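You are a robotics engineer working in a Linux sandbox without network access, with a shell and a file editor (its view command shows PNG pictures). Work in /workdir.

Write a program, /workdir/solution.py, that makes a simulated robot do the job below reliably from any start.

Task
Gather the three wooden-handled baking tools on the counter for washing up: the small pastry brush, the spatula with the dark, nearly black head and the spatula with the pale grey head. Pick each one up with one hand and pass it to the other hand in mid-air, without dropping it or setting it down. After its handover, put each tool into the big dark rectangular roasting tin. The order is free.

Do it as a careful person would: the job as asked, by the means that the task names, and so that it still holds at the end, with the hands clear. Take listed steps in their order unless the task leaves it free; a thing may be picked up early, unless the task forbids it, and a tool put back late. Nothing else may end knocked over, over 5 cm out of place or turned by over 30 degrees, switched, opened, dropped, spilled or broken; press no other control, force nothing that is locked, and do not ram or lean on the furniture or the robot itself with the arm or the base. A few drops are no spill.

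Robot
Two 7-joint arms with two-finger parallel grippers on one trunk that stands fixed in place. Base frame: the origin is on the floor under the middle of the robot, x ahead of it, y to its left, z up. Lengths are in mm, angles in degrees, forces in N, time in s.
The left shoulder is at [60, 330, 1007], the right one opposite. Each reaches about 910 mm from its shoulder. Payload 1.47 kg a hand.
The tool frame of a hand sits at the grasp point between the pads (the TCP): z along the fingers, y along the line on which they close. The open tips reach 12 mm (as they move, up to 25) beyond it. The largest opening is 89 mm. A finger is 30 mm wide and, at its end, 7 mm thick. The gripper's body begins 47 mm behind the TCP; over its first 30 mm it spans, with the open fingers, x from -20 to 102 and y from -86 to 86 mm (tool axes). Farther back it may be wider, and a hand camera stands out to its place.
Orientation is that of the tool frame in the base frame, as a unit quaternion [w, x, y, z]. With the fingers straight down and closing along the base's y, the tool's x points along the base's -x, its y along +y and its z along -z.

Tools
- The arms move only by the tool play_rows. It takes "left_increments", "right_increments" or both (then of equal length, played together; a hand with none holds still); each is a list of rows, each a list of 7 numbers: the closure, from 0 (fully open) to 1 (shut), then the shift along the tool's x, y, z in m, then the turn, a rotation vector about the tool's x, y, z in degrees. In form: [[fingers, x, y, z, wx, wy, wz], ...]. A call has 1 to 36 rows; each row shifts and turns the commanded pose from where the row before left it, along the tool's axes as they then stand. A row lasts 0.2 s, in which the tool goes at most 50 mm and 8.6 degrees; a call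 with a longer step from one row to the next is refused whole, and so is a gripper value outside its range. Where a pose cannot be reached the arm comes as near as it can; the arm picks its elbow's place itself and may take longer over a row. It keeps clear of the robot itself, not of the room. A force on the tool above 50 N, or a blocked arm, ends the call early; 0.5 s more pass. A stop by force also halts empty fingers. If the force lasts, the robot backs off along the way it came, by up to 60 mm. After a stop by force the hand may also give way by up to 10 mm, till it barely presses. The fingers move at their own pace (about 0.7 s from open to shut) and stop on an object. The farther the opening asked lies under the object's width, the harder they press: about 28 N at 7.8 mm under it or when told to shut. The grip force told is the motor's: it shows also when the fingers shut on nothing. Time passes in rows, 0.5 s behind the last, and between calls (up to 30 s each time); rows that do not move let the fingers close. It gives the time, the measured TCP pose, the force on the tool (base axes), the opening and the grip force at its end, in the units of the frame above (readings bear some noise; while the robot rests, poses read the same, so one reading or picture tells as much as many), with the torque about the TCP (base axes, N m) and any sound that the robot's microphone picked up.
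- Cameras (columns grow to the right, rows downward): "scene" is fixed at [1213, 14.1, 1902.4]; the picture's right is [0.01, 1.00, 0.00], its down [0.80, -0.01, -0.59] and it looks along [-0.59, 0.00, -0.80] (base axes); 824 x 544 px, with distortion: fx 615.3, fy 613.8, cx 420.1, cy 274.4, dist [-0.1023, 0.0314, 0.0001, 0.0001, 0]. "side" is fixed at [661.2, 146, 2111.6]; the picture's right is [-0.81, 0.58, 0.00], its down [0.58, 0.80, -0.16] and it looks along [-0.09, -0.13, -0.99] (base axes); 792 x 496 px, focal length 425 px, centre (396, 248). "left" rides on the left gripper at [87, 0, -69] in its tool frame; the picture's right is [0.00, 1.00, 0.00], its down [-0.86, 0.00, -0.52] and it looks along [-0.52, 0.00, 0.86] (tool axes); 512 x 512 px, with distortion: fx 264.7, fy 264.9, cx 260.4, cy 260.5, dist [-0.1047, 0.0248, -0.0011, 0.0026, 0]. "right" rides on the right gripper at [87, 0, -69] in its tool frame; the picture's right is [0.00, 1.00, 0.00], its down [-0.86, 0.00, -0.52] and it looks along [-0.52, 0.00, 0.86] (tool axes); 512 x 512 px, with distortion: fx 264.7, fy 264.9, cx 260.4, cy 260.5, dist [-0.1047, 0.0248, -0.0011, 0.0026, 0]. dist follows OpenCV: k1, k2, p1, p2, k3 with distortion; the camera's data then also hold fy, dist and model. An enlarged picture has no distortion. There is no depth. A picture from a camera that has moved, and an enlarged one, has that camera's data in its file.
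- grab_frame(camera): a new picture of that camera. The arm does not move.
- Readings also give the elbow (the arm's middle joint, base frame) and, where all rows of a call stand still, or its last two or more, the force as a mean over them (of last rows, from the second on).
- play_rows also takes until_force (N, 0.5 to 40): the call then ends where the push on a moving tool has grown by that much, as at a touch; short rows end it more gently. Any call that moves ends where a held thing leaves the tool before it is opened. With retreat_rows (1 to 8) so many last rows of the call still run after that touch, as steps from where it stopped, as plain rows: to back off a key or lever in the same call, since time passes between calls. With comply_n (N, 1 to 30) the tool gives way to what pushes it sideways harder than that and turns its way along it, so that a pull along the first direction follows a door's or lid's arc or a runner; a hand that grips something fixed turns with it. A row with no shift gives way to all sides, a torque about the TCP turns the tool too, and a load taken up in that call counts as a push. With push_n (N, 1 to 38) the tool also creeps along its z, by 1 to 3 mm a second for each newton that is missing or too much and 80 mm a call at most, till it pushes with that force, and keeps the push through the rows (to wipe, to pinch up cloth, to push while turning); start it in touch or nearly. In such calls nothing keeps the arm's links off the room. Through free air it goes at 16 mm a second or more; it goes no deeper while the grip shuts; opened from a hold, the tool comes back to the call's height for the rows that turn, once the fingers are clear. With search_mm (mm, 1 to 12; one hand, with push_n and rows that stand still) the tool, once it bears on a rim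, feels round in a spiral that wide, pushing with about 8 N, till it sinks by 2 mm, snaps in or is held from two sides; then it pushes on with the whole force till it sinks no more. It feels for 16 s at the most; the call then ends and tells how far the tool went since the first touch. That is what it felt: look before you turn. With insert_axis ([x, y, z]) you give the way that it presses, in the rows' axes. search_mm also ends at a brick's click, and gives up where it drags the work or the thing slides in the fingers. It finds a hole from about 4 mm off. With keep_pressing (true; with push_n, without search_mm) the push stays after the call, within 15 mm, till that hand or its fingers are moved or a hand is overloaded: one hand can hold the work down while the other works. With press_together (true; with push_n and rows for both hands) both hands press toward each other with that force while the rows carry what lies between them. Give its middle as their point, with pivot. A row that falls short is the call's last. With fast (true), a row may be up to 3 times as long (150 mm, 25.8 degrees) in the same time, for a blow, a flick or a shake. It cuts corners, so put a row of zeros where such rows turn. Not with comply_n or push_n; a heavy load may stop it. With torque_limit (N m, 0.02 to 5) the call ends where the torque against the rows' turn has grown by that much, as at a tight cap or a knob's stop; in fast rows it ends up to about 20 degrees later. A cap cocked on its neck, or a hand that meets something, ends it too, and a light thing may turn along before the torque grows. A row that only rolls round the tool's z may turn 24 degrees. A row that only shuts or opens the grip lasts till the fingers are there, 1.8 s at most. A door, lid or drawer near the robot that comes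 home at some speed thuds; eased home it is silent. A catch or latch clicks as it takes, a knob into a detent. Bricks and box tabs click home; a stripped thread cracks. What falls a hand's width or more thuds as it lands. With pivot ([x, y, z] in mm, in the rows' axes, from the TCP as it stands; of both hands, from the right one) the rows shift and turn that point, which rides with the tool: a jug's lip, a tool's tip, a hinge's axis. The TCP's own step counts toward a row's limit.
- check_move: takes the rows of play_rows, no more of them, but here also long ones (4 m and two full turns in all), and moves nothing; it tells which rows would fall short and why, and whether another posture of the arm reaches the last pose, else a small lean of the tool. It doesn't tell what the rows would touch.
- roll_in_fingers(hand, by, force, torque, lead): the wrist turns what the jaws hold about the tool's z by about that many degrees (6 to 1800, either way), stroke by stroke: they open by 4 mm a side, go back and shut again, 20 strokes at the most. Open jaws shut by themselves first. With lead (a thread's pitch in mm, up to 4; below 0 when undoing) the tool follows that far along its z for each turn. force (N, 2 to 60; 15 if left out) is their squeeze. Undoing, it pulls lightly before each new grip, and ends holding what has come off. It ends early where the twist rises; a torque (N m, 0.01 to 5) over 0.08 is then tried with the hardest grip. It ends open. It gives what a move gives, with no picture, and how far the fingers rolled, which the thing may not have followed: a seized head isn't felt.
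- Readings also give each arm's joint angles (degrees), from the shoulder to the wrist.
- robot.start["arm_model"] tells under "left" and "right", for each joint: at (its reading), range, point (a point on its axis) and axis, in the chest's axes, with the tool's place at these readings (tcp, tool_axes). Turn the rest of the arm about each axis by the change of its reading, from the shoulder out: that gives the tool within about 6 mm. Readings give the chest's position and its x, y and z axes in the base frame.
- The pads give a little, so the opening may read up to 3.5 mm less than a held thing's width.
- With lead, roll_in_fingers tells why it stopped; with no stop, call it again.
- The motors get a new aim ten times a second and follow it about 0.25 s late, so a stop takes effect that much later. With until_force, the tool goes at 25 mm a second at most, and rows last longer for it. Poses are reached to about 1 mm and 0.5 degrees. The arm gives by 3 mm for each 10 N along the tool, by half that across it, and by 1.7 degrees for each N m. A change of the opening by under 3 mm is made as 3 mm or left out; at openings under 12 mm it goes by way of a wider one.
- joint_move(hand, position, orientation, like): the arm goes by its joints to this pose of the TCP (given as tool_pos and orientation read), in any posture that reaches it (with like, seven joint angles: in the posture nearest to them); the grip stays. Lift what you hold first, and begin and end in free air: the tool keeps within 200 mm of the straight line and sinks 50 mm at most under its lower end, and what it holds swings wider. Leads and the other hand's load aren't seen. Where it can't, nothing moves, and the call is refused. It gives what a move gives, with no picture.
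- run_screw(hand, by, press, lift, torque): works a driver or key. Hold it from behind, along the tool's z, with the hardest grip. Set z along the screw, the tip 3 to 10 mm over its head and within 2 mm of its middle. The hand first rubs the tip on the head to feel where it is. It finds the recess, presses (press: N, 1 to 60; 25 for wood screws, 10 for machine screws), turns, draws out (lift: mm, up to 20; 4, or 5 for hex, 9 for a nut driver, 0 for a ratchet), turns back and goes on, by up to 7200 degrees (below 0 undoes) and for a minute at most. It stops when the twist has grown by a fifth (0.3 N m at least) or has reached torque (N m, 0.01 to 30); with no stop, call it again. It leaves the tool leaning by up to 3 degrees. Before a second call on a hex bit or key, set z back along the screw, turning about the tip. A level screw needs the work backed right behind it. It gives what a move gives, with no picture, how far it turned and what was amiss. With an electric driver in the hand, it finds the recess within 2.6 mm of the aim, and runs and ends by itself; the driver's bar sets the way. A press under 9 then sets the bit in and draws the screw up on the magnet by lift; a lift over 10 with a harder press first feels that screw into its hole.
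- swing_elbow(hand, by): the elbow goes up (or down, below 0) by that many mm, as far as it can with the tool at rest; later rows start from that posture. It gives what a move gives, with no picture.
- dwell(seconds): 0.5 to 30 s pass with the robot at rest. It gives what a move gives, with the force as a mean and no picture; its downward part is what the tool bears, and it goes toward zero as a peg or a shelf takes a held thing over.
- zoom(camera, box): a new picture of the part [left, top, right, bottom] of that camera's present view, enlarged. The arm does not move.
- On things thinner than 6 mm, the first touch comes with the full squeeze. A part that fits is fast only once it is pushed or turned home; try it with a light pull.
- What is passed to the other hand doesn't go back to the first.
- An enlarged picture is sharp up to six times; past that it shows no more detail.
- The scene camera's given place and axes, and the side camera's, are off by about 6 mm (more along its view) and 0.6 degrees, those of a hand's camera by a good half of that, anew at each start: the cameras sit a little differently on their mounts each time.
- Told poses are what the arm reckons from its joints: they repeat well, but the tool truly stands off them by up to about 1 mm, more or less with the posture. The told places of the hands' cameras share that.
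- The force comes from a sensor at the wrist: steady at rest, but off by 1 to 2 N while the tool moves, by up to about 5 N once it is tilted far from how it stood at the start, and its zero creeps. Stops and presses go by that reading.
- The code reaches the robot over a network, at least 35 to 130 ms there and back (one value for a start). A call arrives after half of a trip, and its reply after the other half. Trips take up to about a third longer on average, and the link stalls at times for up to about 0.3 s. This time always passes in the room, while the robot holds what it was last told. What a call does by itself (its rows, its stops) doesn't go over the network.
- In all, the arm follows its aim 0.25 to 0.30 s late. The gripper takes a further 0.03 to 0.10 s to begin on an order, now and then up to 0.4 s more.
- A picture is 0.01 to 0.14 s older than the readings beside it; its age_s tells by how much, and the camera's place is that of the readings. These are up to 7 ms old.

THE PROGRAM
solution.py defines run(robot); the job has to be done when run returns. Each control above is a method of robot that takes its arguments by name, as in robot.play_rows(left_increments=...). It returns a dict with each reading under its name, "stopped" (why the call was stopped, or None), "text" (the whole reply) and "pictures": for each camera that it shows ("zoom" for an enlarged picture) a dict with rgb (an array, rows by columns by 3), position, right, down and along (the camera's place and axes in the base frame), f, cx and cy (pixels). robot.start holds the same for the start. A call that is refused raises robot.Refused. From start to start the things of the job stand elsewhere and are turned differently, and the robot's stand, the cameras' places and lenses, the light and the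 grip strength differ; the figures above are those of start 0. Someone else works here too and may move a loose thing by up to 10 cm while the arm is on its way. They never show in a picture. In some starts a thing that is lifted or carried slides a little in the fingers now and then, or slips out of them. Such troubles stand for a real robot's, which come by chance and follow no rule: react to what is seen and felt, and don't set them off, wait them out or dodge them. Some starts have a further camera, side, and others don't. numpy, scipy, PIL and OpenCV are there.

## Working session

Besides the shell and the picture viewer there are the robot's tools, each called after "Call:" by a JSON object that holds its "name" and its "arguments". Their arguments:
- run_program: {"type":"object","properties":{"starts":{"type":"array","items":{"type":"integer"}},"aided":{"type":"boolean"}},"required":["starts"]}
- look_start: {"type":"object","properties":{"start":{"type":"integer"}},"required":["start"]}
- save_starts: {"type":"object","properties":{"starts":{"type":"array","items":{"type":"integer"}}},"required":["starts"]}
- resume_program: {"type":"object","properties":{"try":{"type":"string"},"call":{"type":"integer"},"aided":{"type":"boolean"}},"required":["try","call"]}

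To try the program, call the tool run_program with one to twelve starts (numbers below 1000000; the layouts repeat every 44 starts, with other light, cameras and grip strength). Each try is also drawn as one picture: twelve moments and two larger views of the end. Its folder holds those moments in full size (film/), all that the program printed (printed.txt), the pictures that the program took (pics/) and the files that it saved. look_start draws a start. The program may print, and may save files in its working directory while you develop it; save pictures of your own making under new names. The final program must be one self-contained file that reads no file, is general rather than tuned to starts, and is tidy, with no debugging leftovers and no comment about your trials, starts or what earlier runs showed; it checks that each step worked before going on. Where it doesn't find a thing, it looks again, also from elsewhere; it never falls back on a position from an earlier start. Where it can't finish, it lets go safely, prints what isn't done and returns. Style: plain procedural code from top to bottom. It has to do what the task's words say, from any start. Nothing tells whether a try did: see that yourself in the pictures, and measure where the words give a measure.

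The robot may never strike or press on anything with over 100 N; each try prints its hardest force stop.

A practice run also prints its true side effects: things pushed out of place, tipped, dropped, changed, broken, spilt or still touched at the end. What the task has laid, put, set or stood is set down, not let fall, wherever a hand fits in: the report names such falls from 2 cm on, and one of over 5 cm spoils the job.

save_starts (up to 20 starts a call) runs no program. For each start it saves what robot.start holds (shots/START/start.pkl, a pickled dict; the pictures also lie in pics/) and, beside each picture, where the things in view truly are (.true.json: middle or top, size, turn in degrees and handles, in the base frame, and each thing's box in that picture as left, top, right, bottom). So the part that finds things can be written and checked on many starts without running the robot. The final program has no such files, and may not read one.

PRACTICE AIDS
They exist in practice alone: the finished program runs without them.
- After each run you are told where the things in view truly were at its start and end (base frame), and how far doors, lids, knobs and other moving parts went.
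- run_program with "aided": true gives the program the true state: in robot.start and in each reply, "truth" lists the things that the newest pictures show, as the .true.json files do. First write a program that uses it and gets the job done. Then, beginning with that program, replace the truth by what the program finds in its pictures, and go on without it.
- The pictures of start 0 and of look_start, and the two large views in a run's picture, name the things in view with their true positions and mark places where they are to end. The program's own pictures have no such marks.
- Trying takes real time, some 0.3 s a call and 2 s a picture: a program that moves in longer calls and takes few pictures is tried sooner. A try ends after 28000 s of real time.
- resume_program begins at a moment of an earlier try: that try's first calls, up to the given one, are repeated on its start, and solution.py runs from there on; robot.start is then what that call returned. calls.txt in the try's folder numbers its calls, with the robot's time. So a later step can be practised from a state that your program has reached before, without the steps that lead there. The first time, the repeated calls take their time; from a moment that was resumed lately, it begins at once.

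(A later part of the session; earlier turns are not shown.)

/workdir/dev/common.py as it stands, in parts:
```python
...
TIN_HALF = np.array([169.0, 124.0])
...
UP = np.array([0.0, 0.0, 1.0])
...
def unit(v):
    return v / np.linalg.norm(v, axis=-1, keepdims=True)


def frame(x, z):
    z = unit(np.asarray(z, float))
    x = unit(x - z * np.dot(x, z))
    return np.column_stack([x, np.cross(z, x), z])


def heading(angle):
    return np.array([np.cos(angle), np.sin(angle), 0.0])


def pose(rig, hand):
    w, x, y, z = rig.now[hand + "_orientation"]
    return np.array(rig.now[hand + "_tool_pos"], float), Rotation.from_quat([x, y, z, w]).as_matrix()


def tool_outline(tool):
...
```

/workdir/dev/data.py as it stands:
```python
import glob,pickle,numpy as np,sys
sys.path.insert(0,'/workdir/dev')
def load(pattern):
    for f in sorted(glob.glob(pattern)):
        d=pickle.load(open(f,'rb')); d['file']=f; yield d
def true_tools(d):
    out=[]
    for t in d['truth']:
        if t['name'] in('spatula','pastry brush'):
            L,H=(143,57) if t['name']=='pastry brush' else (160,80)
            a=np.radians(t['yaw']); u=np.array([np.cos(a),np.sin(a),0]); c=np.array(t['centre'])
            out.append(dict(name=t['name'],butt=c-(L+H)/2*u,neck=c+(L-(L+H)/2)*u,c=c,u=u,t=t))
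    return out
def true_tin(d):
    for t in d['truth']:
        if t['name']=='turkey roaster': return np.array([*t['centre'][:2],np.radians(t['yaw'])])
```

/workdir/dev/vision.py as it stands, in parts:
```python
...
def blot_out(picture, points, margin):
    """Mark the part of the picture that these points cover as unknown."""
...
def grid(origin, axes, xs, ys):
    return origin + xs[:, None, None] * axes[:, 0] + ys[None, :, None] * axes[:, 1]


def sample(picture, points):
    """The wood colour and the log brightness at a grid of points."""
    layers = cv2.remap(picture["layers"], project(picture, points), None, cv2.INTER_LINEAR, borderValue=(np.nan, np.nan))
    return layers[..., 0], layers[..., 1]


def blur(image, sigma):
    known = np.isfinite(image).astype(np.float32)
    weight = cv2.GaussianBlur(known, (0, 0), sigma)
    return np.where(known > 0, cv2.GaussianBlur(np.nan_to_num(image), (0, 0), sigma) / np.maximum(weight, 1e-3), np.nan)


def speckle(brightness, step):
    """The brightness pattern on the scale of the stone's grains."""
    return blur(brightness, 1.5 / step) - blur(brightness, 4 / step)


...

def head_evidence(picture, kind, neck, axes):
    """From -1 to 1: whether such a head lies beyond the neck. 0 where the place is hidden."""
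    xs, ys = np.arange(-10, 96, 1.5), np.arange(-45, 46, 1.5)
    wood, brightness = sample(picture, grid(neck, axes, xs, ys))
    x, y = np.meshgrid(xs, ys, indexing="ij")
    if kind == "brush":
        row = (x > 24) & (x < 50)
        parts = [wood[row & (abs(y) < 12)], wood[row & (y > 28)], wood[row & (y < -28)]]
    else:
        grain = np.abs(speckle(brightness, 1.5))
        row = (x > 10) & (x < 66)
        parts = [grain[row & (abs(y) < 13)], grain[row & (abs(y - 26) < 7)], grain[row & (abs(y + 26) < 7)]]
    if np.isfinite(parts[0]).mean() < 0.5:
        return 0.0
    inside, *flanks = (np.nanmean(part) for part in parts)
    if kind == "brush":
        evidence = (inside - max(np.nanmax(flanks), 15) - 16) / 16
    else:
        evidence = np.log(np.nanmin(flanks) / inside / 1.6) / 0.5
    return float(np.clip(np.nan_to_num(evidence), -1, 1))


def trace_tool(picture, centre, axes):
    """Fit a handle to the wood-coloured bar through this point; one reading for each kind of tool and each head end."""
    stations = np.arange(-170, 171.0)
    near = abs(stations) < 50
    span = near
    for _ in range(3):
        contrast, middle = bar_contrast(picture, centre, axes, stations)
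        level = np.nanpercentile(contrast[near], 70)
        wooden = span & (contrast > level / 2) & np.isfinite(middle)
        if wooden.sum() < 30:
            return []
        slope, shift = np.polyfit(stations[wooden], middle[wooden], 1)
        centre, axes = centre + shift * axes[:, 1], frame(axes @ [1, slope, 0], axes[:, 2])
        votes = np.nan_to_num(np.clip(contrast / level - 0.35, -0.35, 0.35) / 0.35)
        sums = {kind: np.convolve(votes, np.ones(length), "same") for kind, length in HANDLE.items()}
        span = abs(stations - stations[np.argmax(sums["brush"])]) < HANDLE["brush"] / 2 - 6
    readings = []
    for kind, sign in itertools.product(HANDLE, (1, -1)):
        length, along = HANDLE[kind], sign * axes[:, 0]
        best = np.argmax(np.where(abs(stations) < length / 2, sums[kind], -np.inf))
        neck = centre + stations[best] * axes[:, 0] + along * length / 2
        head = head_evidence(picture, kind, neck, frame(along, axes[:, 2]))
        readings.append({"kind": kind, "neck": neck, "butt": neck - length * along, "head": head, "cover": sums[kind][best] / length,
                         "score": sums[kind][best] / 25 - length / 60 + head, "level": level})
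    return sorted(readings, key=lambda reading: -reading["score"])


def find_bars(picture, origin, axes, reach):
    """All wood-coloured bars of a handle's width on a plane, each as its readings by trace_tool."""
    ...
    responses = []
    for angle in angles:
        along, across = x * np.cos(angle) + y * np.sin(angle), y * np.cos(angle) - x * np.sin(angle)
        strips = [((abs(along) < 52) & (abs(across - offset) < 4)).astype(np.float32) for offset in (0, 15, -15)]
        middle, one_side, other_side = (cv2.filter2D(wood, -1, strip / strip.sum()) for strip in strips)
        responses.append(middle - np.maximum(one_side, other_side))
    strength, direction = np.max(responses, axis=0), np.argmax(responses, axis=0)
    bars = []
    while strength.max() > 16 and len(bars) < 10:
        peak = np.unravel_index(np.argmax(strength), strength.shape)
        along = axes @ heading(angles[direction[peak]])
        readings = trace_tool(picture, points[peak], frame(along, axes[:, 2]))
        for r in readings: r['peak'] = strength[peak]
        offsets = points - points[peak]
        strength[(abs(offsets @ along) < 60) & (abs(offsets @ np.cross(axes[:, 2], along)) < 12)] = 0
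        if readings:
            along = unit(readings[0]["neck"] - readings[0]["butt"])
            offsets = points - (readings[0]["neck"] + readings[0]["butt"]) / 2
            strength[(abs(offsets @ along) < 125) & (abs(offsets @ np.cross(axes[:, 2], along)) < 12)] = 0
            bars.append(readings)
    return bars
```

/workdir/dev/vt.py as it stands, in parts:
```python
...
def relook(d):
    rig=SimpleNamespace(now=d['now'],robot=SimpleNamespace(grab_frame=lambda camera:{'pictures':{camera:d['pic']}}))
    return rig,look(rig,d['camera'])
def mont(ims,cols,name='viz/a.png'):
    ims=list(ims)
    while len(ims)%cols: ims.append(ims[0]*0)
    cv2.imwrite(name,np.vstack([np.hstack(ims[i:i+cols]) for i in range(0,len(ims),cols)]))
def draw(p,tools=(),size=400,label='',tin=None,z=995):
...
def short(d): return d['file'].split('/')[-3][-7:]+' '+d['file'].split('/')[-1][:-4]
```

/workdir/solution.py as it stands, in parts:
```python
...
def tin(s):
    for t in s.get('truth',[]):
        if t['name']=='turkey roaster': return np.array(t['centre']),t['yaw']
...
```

View /workdir/viz/a.png

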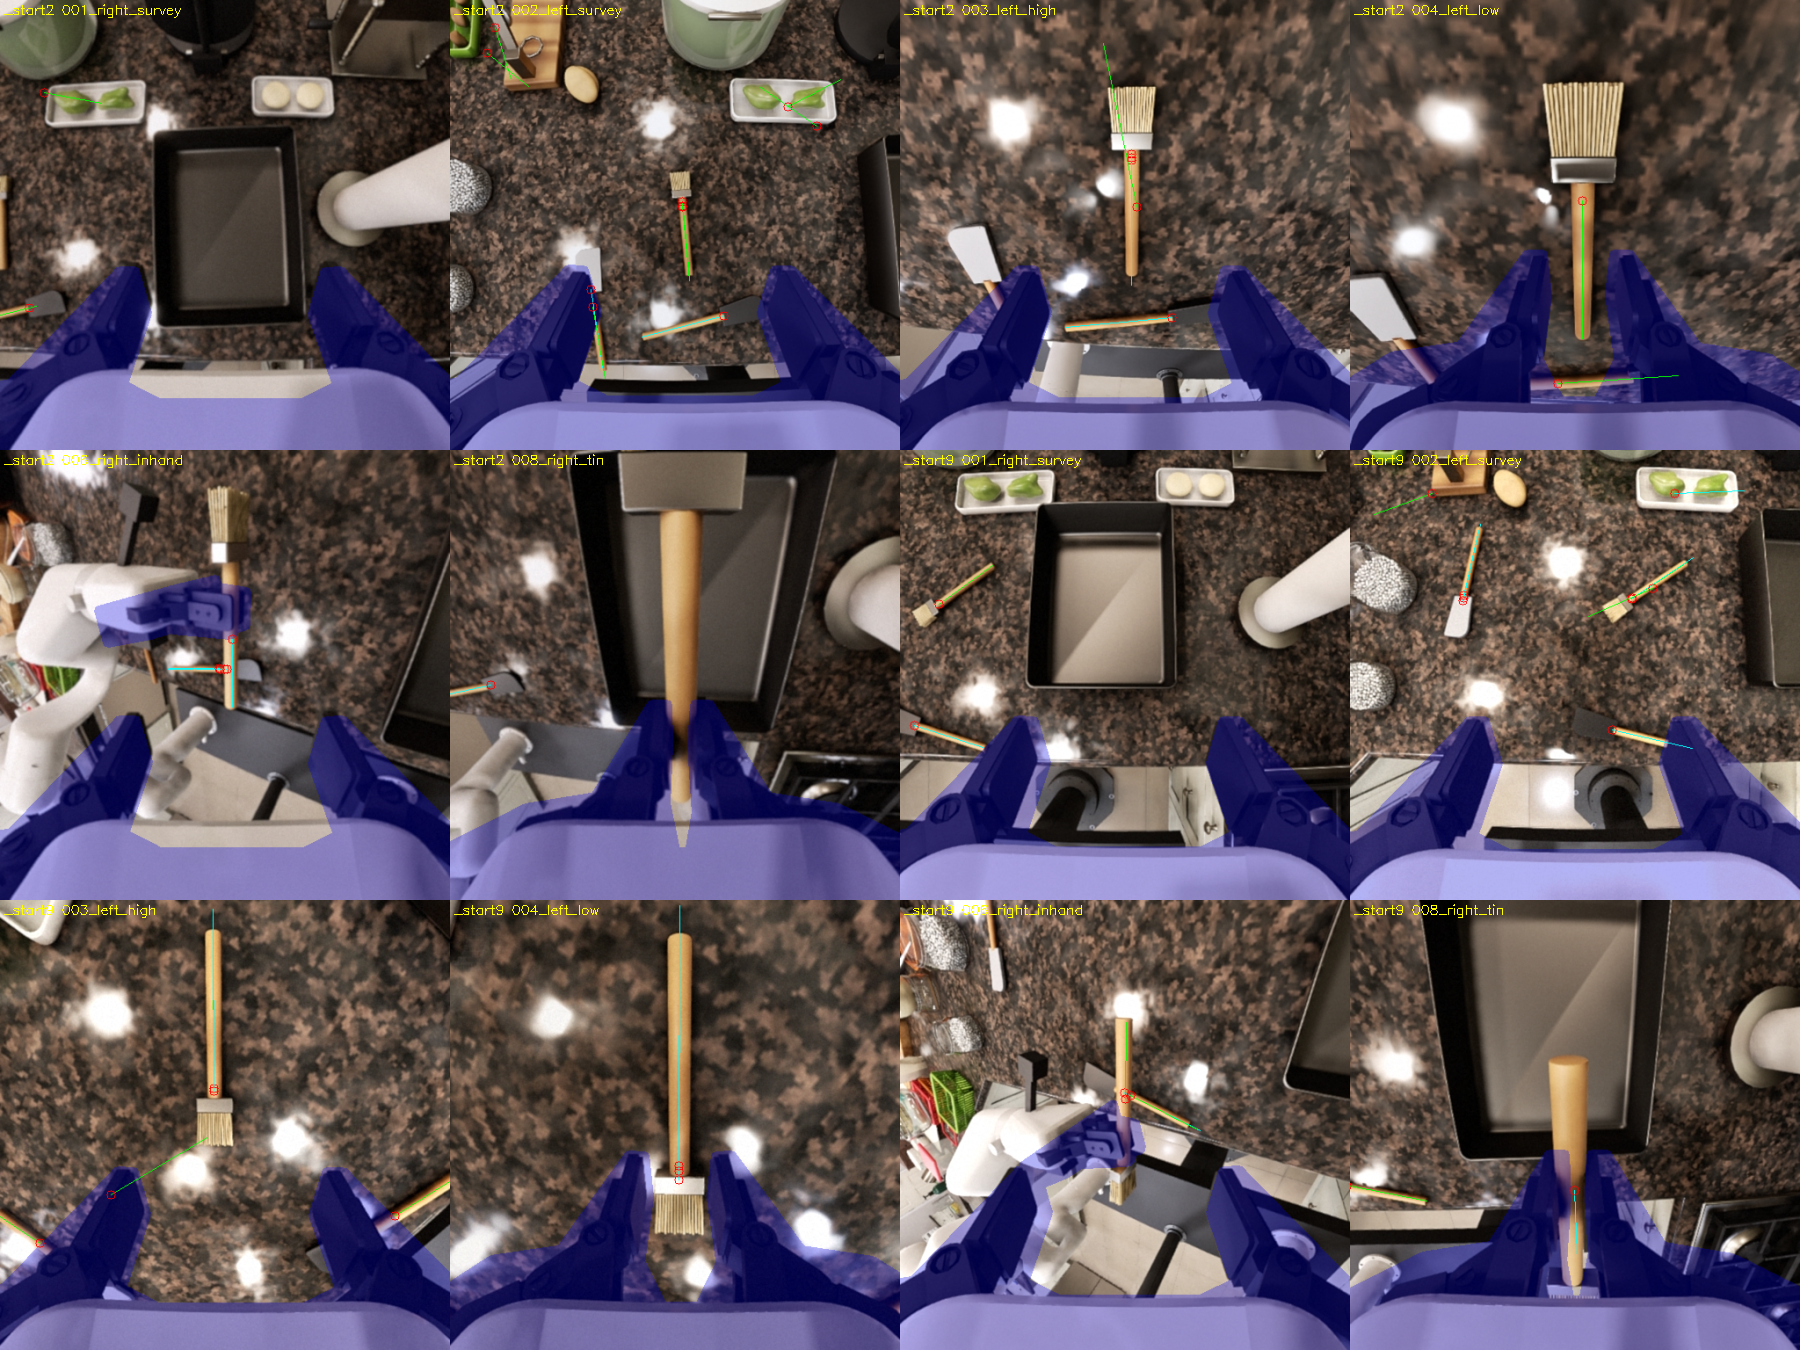

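```bash
cd /workdir && sed -i 's/strength.max() > 16/strength.max() > 28/' dev/vision.py && cat > dev/t2.py <<'EOF'
from vt import *
import collections
from multiprocessing import Pool
cv2.setNumThreads(1)
def one(f):
    d=next(load(f)); rig,p=relook(d)
    bars=find_bars(p,np.r_[p['position'][:2],922],np.eye(3),450 if d['tag']=='survey' else 260)
    T=true_tools(d); out=[]
    used=set()
    for b in bars:
        r=b[0]; mid=(r['neck']+r['butt'])/2
        ds=[np.linalg.norm((t['neck']+t['butt'])/2-mid) for t in T]
        if ds and min(ds)<60:
            i=int(np.argmin(ds)); t=T[i]; used.add(i)
            u=unit(r['neck']-r['butt']); v=np.cross(UP,t['u']); e=r['neck']-t['neck']
            out.append(('hit',short(d),d['tag'],r['kind'] in t['name'],u@t['u']>0,e@t['u'],e@v,np.degrees(np.arcsin(u@v)),r['head'],r['cover'],r['peak'],e@p['right'],r['score']-b[1]['score']))
        else: out.append(('false',short(d),d['tag'],r['kind'],r['head'],r['cover'],r['peak'],mid.round().tolist()))
    for i,t in enumerate(T):
        if i not in used:
            vis=np.isfinite(sample(p,np.linspace(t['butt'],t['neck'],20)[None])[0]).mean()
            if vis>0.7 and t['c'][2]<940 and t['c'][2]>900 and np.abs(t['c']-p['position'])[:2].max()<(430 if d['tag']=='survey' else 220): out.append(('miss',short(d),d['tag'],t['name'],vis))
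    return out
if __name__=='__main__':
    fs=[f for tag in sys.argv[1].split(',') for f in sorted(glob.glob(f'runs/{sys.argv[2]}/data/*_{tag}.pkl'))]
    res=sum(Pool(2).map(one,fs),[])
    pickle.dump(res,open('viz/res.pkl','wb'))
    for r in res:
        if r[0]!='hit' or not (r[3] and r[4]):
            if r[0]=='hit' and r[8]<=0: continue
            print(*[round(float(x),2) if isinstance(x,(float,np.floating)) else x for x in r[:11]])
    for tag in sys.argv[1].split(','):
        H=np.array([r[5:] for r in res if r[0]=='hit' and r[2]==tag and r[3] and r[4] and r[9]>0.8])
        print(tag,len(H),'of',sum(r[0]=='hit' and r[2]==tag for r in res),'along,lat,ang,head,cover,peak,right,margin\n',np.percentile(H,[0,5,50,95,100],axis=0).round(1))
EOF
time python3 dev/t2.py survey,high,low,laid '005*'
```

```text
miss start21 032_right_survey survey spatula 1.0
false start25 002_left_survey survey brush 0.0 0.18 45.95 [1033.0, 484.0, 922.0]
false start25 007_left_survey survey brush 0.0 0.15 43.75 [1033.0, 484.0, 922.0]
false start25 012_left_survey survey brush 0.0 0.14 43.17 [1029.0, 484.0, 922.0]
false start25 012_left_survey survey brush 0.0 0.21 32.33 [1024.0, 651.0, 922.0]
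hit start25 032_right_survey survey True False -86.59 3.73 -0.26 1.0 0.91 28.7
false start25 033_left_survey survey brush 0.0 0.18 42.53 [1031.0, 484.0, 922.0]
false start25 038_left_survey survey brush 0.0 0.15 43.52 [1030.0, 484.0, 922.0]
false _start3 002_left_survey survey brush 0.11 -0.07 58.76 [1022.0, 428.0, 922.0]
false _start3 020_left_survey survey brush -0.28 -0.14 28.38 [1012.0, 562.0, 922.0]
false _start3 047_left_survey survey brush -0.49 -0.13 28.61 [1014.0, 564.0, 922.0]
false _start5 002_left_survey survey brush -1.0 0.23 54.75 [1010.0, 475.0, 922.0]
false _start5 015_left_survey survey brush -1.0 0.24 49.8 [1012.0, 476.0, 922.0]
false _start5 020_left_survey survey brush -1.0 0.23 51.09 [1011.0, 476.0, 922.0]
hit start20 003_left_high high False True 10.92 -2.25 -0.07 1.0 0.9 65.47
hit start25 008_left_high high True False -137.07 -0.9 -0.06 0.51 1.0 62.4
hit start25 013_left_high high True False -142.4 -3.16 -0.25 0.6 1.0 59.25
miss start30 003_left_high high spatula 0.85
hit start21 004_left_low low False True 14.78 -1.2 -0.85 1.0 0.96 65.86
false start25 014_left_low low brush 0.0 0.5 39.94 [506.0, 11.0, 922.0]
hit _start4 004_left_low low False True 12.23 -1.51 0.41 0.64 0.91 63.53
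hit _start9 004_left_low low False True 11.26 -0.92 -0.06 0.77 0.92 64.75
hit start22 026_right_laid laid True False -157.79 -2.17 -0.04 1.0 0.97 68.33
survey 137 of 169 along,lat,ang,head,cover,peak,right,margin
 [[-14.9 -10.1  -1.3  -0.9   0.8  41.9 -16.9   0. ]
 [ -4.5  -7.4  -0.5   0.    1.   52.3  -8.5   0.3]
 [  4.4   0.1   0.1   1.    1.   64.2  -1.6   1.9]
 [ 12.4   5.8   1.1   1.    1.   68.9   6.6   2. ]
 [ 20.5  15.1   3.    1.    1.   70.   11.9   2. ]]
high 62 of 74 along,lat,ang,head,cover,peak,right,margin
 [[-8.5 -5.5 -1.   0.   0.9 32.9 -3.9  0.3]
 [-7.3 -3.1 -0.6  0.6  1.  57.2 -2.4  0.5]
 [-0.8 -0.8  0.1  1.   1.  64.7  0.8  1.8]
 [ 7.2  3.4  0.7  1.   1.  67.9  3.1  2. ]
 [12.6  3.8  0.9  1.   1.  68.1  4.1  2. ]]
low 51 of 65 along,lat,ang,head,cover,peak,right,margin
 [[-14.4  -3.4  -0.7   0.    0.9  52.4  -4.2   0. ]
 [-10.5  -3.   -0.5   0.3   1.   61.4  -3.1   0.3]
 [ -1.8  -1.1   0.    1.    1.   66.1   1.1   1.8]
 [  5.8   2.7   0.6   1.    1.   68.6   2.6   2. ]
 [ 12.7   4.2   0.8   1.    1.   68.8   2.9   2. ]]
laid 63 of 65 along,lat,ang,head,cover,peak,right,margin
 [[-6.3 -8.9 -0.9  0.1  1.  53.9 -9.8  0. ]
 [-5.3 -7.7 -0.7  0.4  1.  58.6 -7.6  0.8]
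 [ 0.7 -0.8 -0.1  1.   1.  67.1 -2.   2. ]
 [ 9.5  6.1  0.5  1.   1.  70.   1.   2. ]
 [12.7  9.6  0.8  1.   1.  70.   1.7  2. ]]
real	0m46.005s
user	1m27.454s
sys	0m1.325s
```

```bash
cd /workdir && python3 - <<'EOF'
s=open('dev/vision.py').read()
a=s.index('def head_evidence'); b=s.index('def trace_tool')
s=s[:a]+'''def head_evidence(picture, neck, axes):
    """For each kind of tool, from -1 to 1, whether its head lies beyond this neck; 0 where the place is hidden."""
    xs, ys = np.arange(-10, 96, 1.5), np.arange(-45, 46, 1.5)
    wood, brightness = sample(picture, grid(neck, axes, xs, ys))
    x, y = np.meshgrid(xs, ys, indexing="ij")
    tuft, blade = (x > 26) & (x < 48), (x > 12) & (x < 64)
    if np.isfinite(wood[blade & (abs(y) < 13)]).mean() < 0.5:
        return {"brush": 0.0, "spatula": 0.0}
    beside = np.nanmax([np.nanmean(wood[tuft & (side * y > 28)]) for side in (1, -1)] + [15])
    bristles = (np.nanpercentile(np.nanmean(wood[tuft[:, 0]][:, abs(ys) < 11], axis=1), 25) - beside - 14) / 14
    grain = np.abs(speckle(brightness, 1.5))
    outline = np.nanmin([np.nanmean(grain[blade & (abs(y - side * 26) < 7)]) for side in (1, -1)])
    smooth = np.log(outline / np.nanmean(grain[blade & (abs(y) < 13)]) / 1.6) / 0.5
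    bristles, smooth = np.clip(np.nan_to_num([bristles, smooth]), -1, 1)
    return {"brush": bristles, "spatula": min(smooth, -bristles)}


'''+s[b:]
s=s.replace("head = head_evidence(picture, kind, neck, frame(along, axes[:, 2]))","head = head_evidence(picture, neck, frame(along, axes[:, 2]))[kind]")
open('dev/vision.py','w').write(s)
EOF
python3 dev/t2.py survey,high,low,laid '005*' | grep -v "^false.*survey"
cat > dev/t1.py <<'EOF'
from vt import *
ims=[]
for pat in sys.argv[1:]:
  for d in load(pat):
    rig,p=relook(d); t0=time.time()
    bars=find_bars(p,np.r_[p['position'][:2],922],np.eye(3),450 if d['tag']=='survey' else 260)
    print(short(d),[[(r['kind'][0],round(float(r['head']),1),round(float(r['cover']),2),round(float(r['score']),1)) for r in b[:3]] for b in bars])
    ims.append(draw(p,[b[0] for b in bars],450,short(d)))
mont(ims,4)
EOF
python3 dev/t1.py 'runs/005_start25/data/008*' 'runs/005_start25/data/013*' 'runs/005_start25/data/032*' 'runs/005_start22/data/026*' 'runs/005_start21/data/032*' 'runs/005_start30/data/003*' 'runs/005_start25/data/014*' 'runs/005_start3/data/002*'
```

```text
miss start21 032_right_survey survey spatula 1.0
hit start25 032_right_survey survey True False -86.59 3.73 -0.26 1.0 0.91 28.7
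miss start30 003_left_high high spatula 0.85
false start25 014_left_low low brush 0.0 0.5 39.94 [506.0, 11.0, 922.0]
hit start22 026_right_laid laid True False -157.79 -2.17 -0.04 1.0 0.97 68.33
survey 137 of 169 along,lat,ang,head,cover,peak,right,margin
 [[-14.9 -10.1  -1.3  -0.9   0.8  41.9 -16.9   0. ]
 [ -4.5  -7.4  -0.5   0.    1.   52.3  -8.5   0.6]
 [  4.4   0.1   0.1   1.    1.   64.2  -1.6   2. ]
 [ 12.4   5.8   1.1   1.    1.   68.9   6.6   2. ]
 [ 20.5  15.1   3.    1.    1.   70.   11.9   2. ]]
high 64 of 74 along,lat,ang,head,cover,peak,right,margin
 [[-8.5 -5.5 -1.   0.   0.9 32.9 -3.9  0.2]
 [-7.1 -3.1 -0.6  0.4  1.  57.3 -2.4  0.9]
 [-0.8 -0.8  0.1  1.   1.  64.7  0.8  1.8]
 [ 7.1  3.4  0.7  1.   1.  67.9  3.1  2. ]
 [12.6  3.8  0.9  1.   1.  68.1  4.1  2. ]]
low 54 of 65 along,lat,ang,head,cover,peak,right,margin
 [[-14.4  -3.4  -0.7   0.    0.9  52.4  -4.2   0.1]
 [-10.3  -3.   -0.5   0.3   1.   61.5  -3.1   0.3]
 [ -1.8  -1.1   0.    1.    1.   66.1   1.    1.8]
 [  5.8   2.6   0.6   1.    1.   68.6   2.5   2. ]
 [ 12.7   4.2   0.8   1.    1.   68.8   2.9   2. ]]
laid 63 of 65 along,lat,ang,head,cover,peak,right,margin
 [[-6.3 -8.9 -0.9  0.5  1.  53.9 -9.8  0. ]
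 [-5.3 -7.7 -0.7  0.7  1.  58.6 -7.6  1. ]
 [ 0.7 -0.8 -0.1  1.   1.  67.1 -2.   2. ]
 [ 9.5  6.1  0.5  1.   1.  70.   1.   2. ]
 [12.7  9.6  0.8  1.   1.  70.   1.7  2. ]]
start25 008_left_high [[('b', 0.3, 1.0, 3.7), ('b', 0.1, 1.0, 3.4), ('s', -1.0, 0.86, 1.9)], [('s', 1.0, 0.97, 4.6), ('s', -0.3, 0.97, 3.3), ('b', -1.0, 0.97, 2.2)], [('s', 1.0, 0.98, 4.6), ('s', -0.8, 0.98, 2.8), ('b', -1.0, 0.99, 2.3)]]
start25 013_left_high [[('b', -0.1, 1.0, 3.2), ('b', -0.6, 1.0, 2.8), ('s', -1.0, 0.8, 1.5)], [('s', 0.0, 0.97, 3.6), ('b', 0.0, 1.0, 3.3), ('s', -0.3, 0.97, 3.2)], [('b', 0.0, 0.52, 0.6), ('s', 0.0, 0.46, 0.2), ('b', -1.0, 0.52, -0.4)]]
start25 032_right_survey [[('b', 1.0, 1.0, 4.3), ('s', -1.0, 0.97, 2.6), ('s', -1.0, 0.97, 2.6)], [('s', 1.0, 1.0, 4.8), ('s', -1.0, 1.0, 2.8), ('b', -1.0, 1.0, 2.3)], [('b', 1.0, 0.91, 3.8), ('s', -1.0, 0.92, 2.2), ('s', -1.0, 0.92, 2.2)]]
start22 026_right_laid [[('b', 1.0, 0.99, 4.3), ('b', -1.0, 0.99, 2.3), ('s', -1.0, 0.91, 2.2)], [('s', 1.0, 0.97, 4.6), ('s', 0.9, 0.97, 4.5), ('b', -0.9, 0.99, 2.4)], [('s', 1.0, 0.99, 4.7), ('s', 0.0, 0.99, 3.7), ('b', 0.0, 0.99, 3.3)]]
start21 032_right_survey [[('b', 1.0, 1.0, 4.3), ('s', -1.0, 0.94, 2.4), ('s', -1.0, 0.94, 2.4)], [('s', 1.0, 1.0, 4.8), ('s', -1.0, 1.0, 2.8), ('b', -1.0, 1.0, 2.3)]]
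start30 003_left_high [[('b', 1.0, 0.99, 4.3), ('s', -1.0, 0.94, 2.4), ('s', -1.0, 0.94, 2.4)]]
start25 014_left_low [[('b', 0.3, 0.98, 3.6), ('b', -1.0, 0.98, 2.2), ('s', -1.0, 0.79, 1.4)], [('b', 0.0, 0.5, 0.5), ('s', 0.0, 0.44, 0.1), ('b', -1.0, 0.5, -0.5)]]
_start3 002_left_survey [[('s', 1.0, 1.0, 4.8), ('s', -0.6, 1.0, 3.1), ('b', -1.0, 1.0, 2.3)], [('b', 1.0, 1.0, 4.3), ('s', -1.0, 0.96, 2.5), ('s', -1.0, 0.96, 2.5)], [('s', 1.0, 1.0, 4.8), ('s', -1.0, 1.0, 2.8), ('b', -1.0, 1.0, 2.3)], [('b', -1.0, -0.07, -3.8), ('b', -1.0, -0.07, -3.8), ('s', -1.0, -0.18, -4.9)]]
```

View /workdir/viz/a.png

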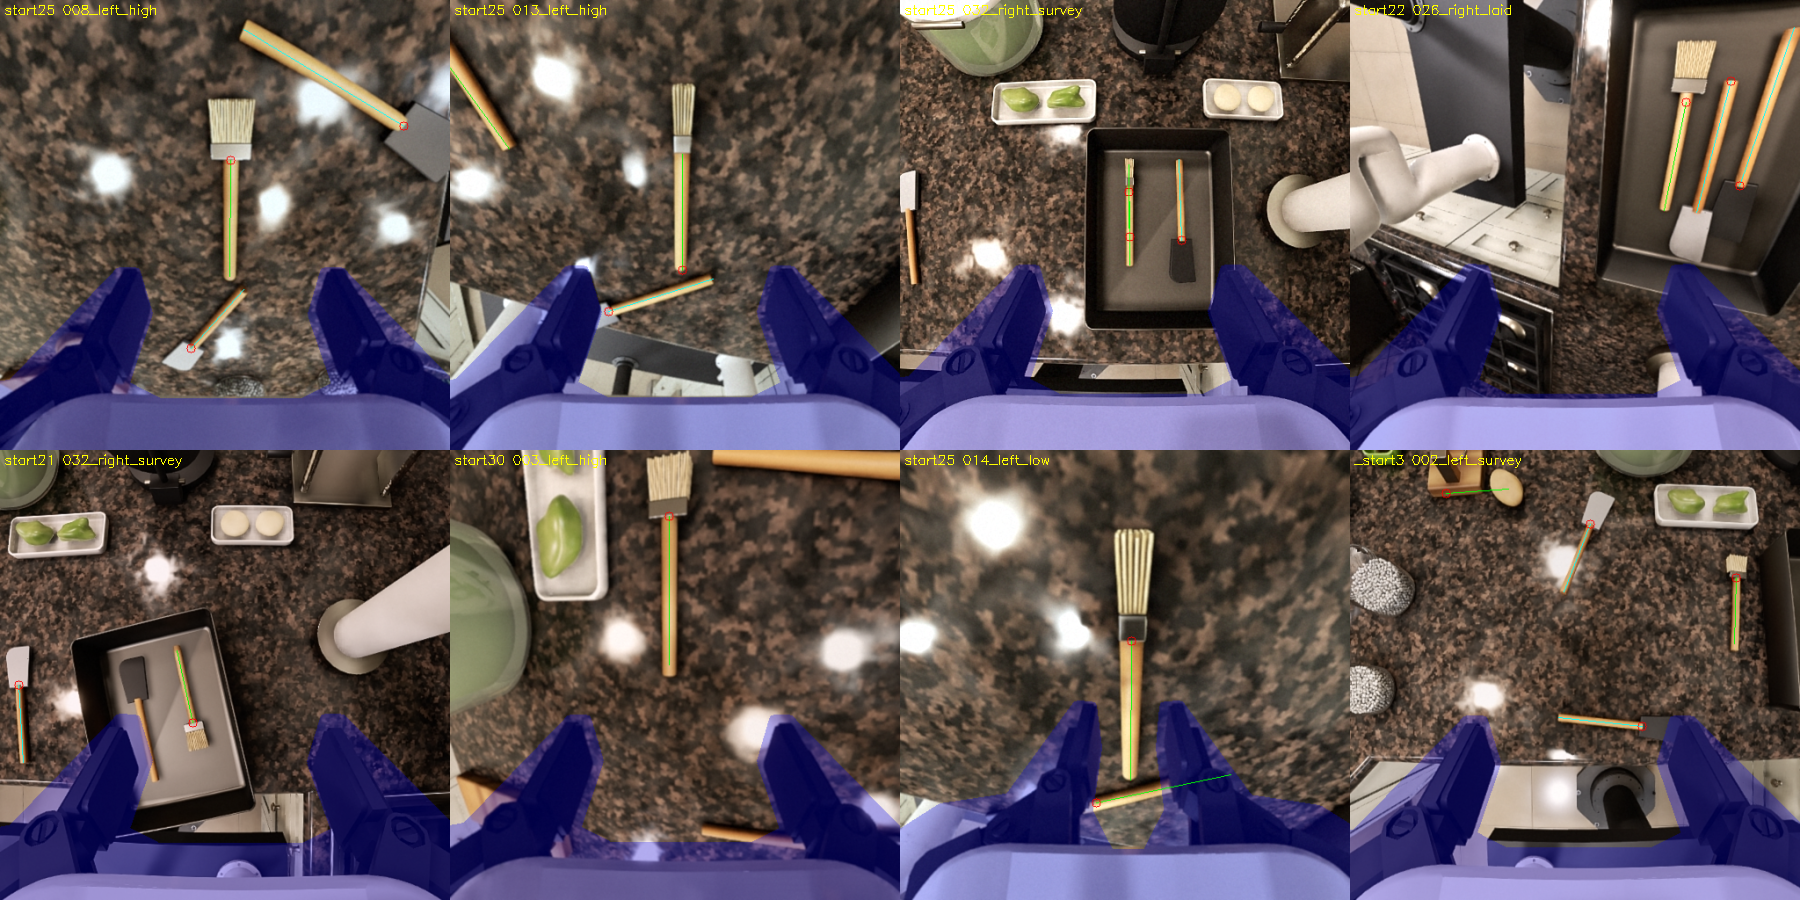

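```bash
cd /workdir && python3 - <<'EOF'
s=open('dev/vision.py').read()
s=s.replace("abs(ys) < 11], axis=1), 25) - beside - 14) / 14","abs(ys) < 9], axis=1), 25) - beside - 12) / 12")
s=s.replace("(abs(offsets @ along) < 125)","(abs(offsets @ along) < 140)")
s+='''def tin_likeness(picture, points, step):
    """Two maps from -1 to 1: how smooth and how dark the picture is there; 0 where it is hidden."""
    brightness = sample(picture, points)[1]
    grain = blur(np.abs(speckle(brightness, step)), 4 / step)
    smooth = np.clip(np.log(0.035 / grain) / 0.5, -1, 1)
    dark = np.clip((np.nanmedian(picture["layers"][..., 1]) - 0.3 - brightness) / 0.3, -1, 1)
    return np.nan_to_num(smooth).astype(np.float32), np.nan_to_num(dark).astype(np.float32)


def find_tin(pictures, around, reach):
    """The best fit [x, y, angle] of the tin's rim, level with the point `around` and within reach of it, and its score."""
    step = 2.5
    margin = np.arange(-90, 91) * step
    span = np.arange(-reach - 225, reach + 226, step)
    points = grid(around, np.eye(3), span, span)
    smooth, dark = np.clip(np.sum([tin_likeness(picture, points, step) for picture in pictures], axis=0), -1, 1)
    x, y = np.meshgrid(margin, margin, indexing="ij")

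    def fit(angle):
        along, across = x * np.cos(angle) + y * np.sin(angle), y * np.cos(angle) - x * np.sin(angle)
        outside = np.maximum(abs(along) - TIN_HALF[0], abs(across) - TIN_HALF[1]) + 1
        score = 0
        for layer, gap, width in ((smooth, 5, 22), (dark, 0, 9)):
            kernel = -np.sign(outside) * np.clip(abs(outside) - gap, 0, 2) * (abs(outside) < width)
            score = score + cv2.matchTemplate(layer, (kernel / np.abs(kernel).sum() / 2).astype(np.float32), cv2.TM_CCORR)
        row, column = np.unravel_index(np.argmax(score), score.shape)
        return score[row, column], *points[row + 90, column + 90, :2], angle

    best = max(map(fit, np.radians(np.arange(0, 180, 4))))
    best = max(map(fit, best[3] + np.radians(np.arange(-3, 3.1, 0.5))))
    return np.array(best[1:]), best[0]


'''
open('dev/vision.py','w').write(s)
EOF
cat > dev/t3.py <<'EOF'
from vt import *
from multiprocessing import Pool
cv2.setNumThreads(1)
def one(f):
    d=next(load(f)); rig,p=relook(d); T=true_tin(d)
    if T is None: return None
    if d['tag'] in('tin','tinlow'):
        at,ax=pose(rig,'right')
        t=min(true_tools(d),key=lambda t:np.linalg.norm(t['c']-at)); t['kind']='brush' if 'brush' in t['name'] else 'spatula'
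        o=tool_outline(t)
        for part in (o[:24],o[24:]): blot_out(p,part,12)
    t0=time.time()
    if d['tag']=='survey': tin,sc=find_tin([p],np.r_[p['position'][:2],995],350)
    else: tin,sc=find_tin([p],np.r_[T[:2],995],130)
    u=heading(T[2])[:2]; e=tin[:2]-T[:2]
    return (short(d),d['tag'],e@u,e@[-u[1],u[0]],(np.degrees(tin[2]-T[2])+90)%180-90,sc,time.time()-t0),draw(p,(),300,short(d)+f' {sc:.2f}',tin)
if __name__=='__main__':
    fs=[f for tag in sys.argv[1].split(',') for f in sorted(glob.glob(f'runs/{sys.argv[2]}/data/*right_{tag}.pkl'))]
    res=[r for r in Pool(2).map(one,fs) if r]
    for tag in sys.argv[1].split(','):
        H=np.array([r[0][2:] for r in res if r[0][1]==tag]); print(tag,len(H),'along,across,ang,score,time\n',np.percentile(H,[0,5,50,95,100],axis=0).round(2))
    res.sort(key=lambda r:-(np.hypot(*r[0][2:4])+3*abs(r[0][4])))
    for r in res[:18]: print(r[0][0],np.round(r[0][2:6],2))
    mont([r[1] for r in res[:18]],6)
EOF
time python3 dev/t3.py survey,tin,tinlow,laid '005*'
```

```text
survey 41 along,across,ang,score,time
 [[-47.2  -50.25 -90.     0.25   0.16]
 [-45.4  -49.06 -89.     0.26   0.16]
 [ -0.3   -3.5    0.     0.31   0.17]
 [ 43.41  46.1    1.     0.43   0.18]
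 [ 43.71  47.45   1.5    0.44   0.19]]
tin 33 along,across,ang,score,time
 [[-47.54 -51.51 -90.     0.18   0.25]
 [-25.21 -15.99 -36.4    0.19   0.25]
 [  1.12   0.     0.     0.28   0.26]
 [ 40.39  21.49   1.     0.38   0.27]
 [ 67.55  47.73   1.5    0.39   0.27]]
tinlow 33 along,across,ang,score,time
 [[-8.7770e+01 -6.4610e+01 -9.0000e+01  9.0000e-02  2.4000e-01]
 [-6.0460e+01 -4.9780e+01 -9.0000e+01  1.2000e-01  2.4000e-01]
 [ 1.1200e+00  1.2700e+00  0.0000e+00  1.5000e-01  2.5000e-01]
 [ 4.4400e+01  5.0910e+01  8.9200e+01  2.4000e-01  2.6000e-01]
 [ 5.2500e+01  1.3965e+02  8.9500e+01  3.5000e-01  2.7000e-01]]
laid 33 along,across,ang,score,time
 [[-31.81 -51.42 -90.     0.17   0.24]
 [-20.15 -25.59 -37.2    0.26   0.24]
 [ -3.85  -0.52  -0.5    0.33   0.25]
 [ 22.33  22.    36.2    0.44   0.27]
 [ 40.39  47.69  89.5    0.46   0.27]]
_start4 009_right_tinlow [-3.0050e+01  1.3965e+02  8.9500e+01  1.2000e-01]
_start4 022_right_tinlow [-42.43  49.5  -90.     0.13]
_start4 014_right_survey [-44.34  47.45 -90.     0.26]
_start2 024_right_survey [ 43.03 -48.53 -89.     0.26]
_start3 043_right_survey [-45.4  46.1 -89.    0.3]
_start3 024_right_survey [-45.2   45.9  -89.     0.29]
_start3 001_right_survey [-46.2  44.7 -89.    0.3]
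_start2 052_right_survey [ 43.71 -49.06 -88.5    0.26]
_start2 019_right_survey [ 43.41 -49.14 -88.5    0.27]
start30 018_right_laid [40.39 47.69 89.5   0.32]
_start2 010_right_laid [-31.81 -51.42 -90.     0.28]
_start2 033_right_laid [-31.81 -51.42 -90.     0.28]
_start2 014_right_survey [ 43.45 -47.95 -88.5    0.26]
start30 010_right_laid [40.39 47.69 89.    0.33]
_start2 008_right_tin [-29.32 -51.51 -90.     0.19]
_start3 046_right_survey [-47.2   44.   -88.     0.29]
start30 016_right_tin [ 37.09  46.43 -89.5    0.27]
_start2 032_right_tinlow [-12.26 -64.61  87.     0.09]
real	0m18.189s
user	0m34.072s
sys	0m0.792s
```

View /workdir/viz/a.png

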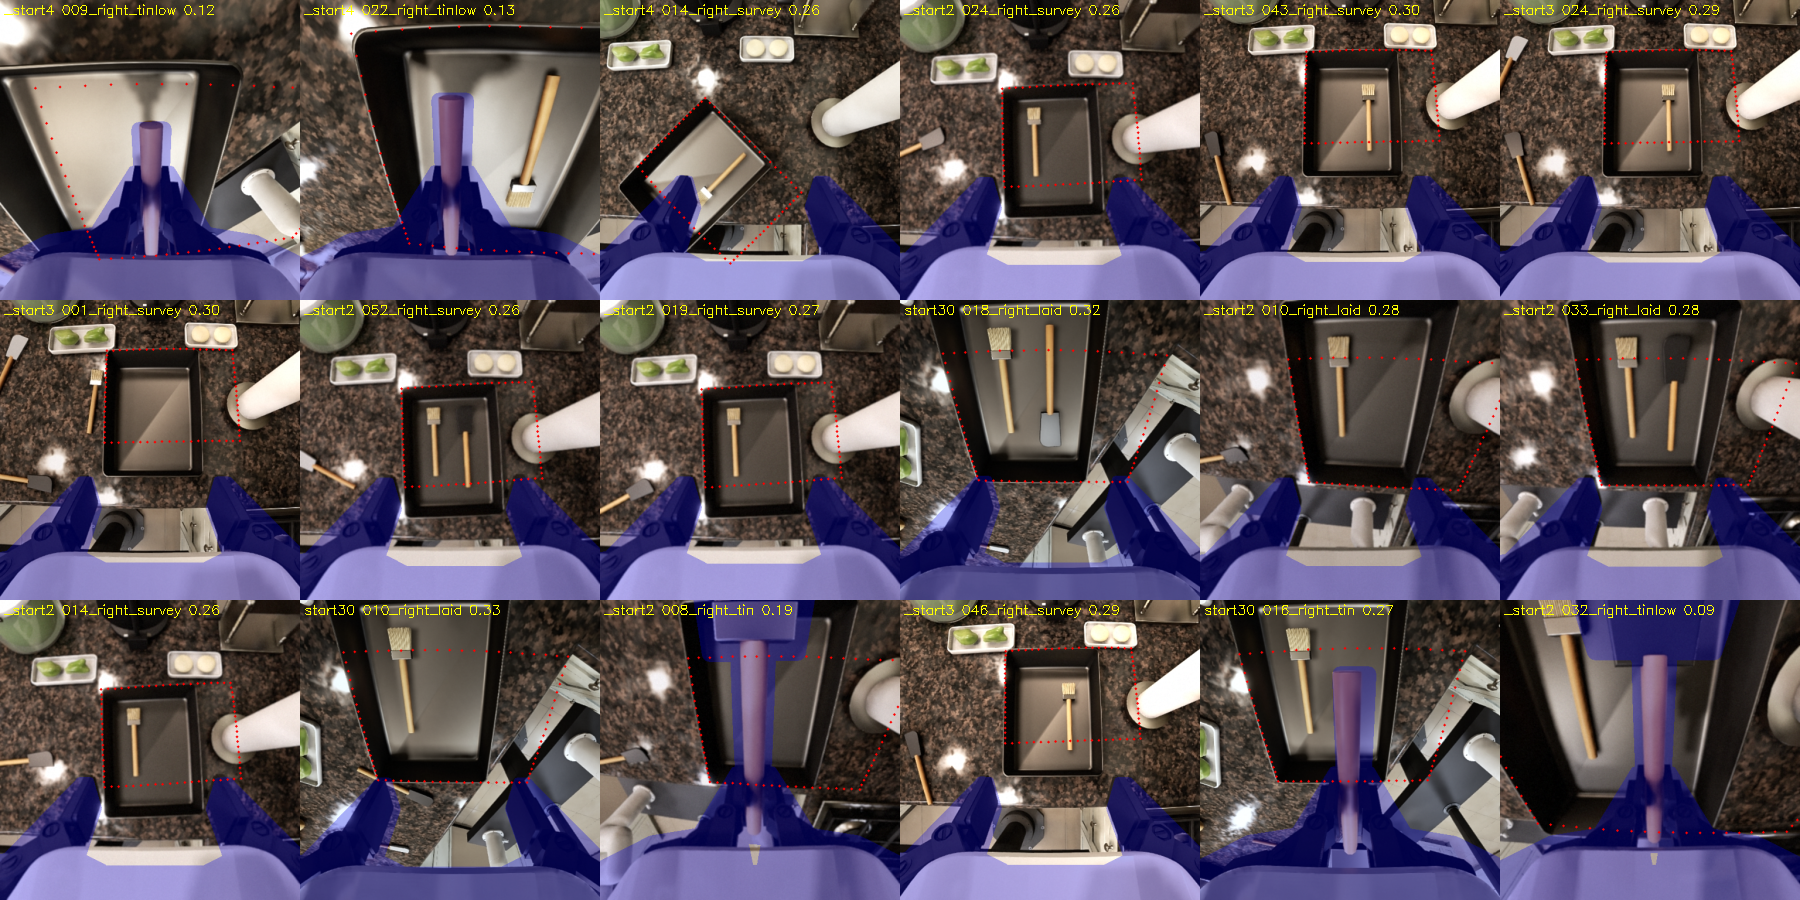

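```bash
cd /workdir && cat > dev/t4.py <<'EOF'
from vt import *
ims=[]
for f in ['runs/005_start2/data/001*','runs/005_start3/data/001*','runs/005_start2/data/010*','runs/005_start4/data/009*']:
    d=next(load(f)); rig,p=relook(d); T=true_tin(d)
    span=np.arange(-300,301,2.5); pts=grid(np.r_[T[:2],995],np.eye(3),span,span)
    b=sample(p,pts)[1]; g=blur(np.abs(speckle(b,2.5)),1.6)
    sm,dk=tin_likeness(p,pts,2.5)
    for m in ((b-2.5)/3,g/0.12,(sm+1)/2,(dk+1)/2):
        ims.append(cv2.resize((np.clip(np.nan_to_num(m),0,1)*255).astype(np.uint8)[::-1,::-1],(380,380)))
mont(ims,4)
EOF
python3 dev/t4.py
```

```text
(no output)
```

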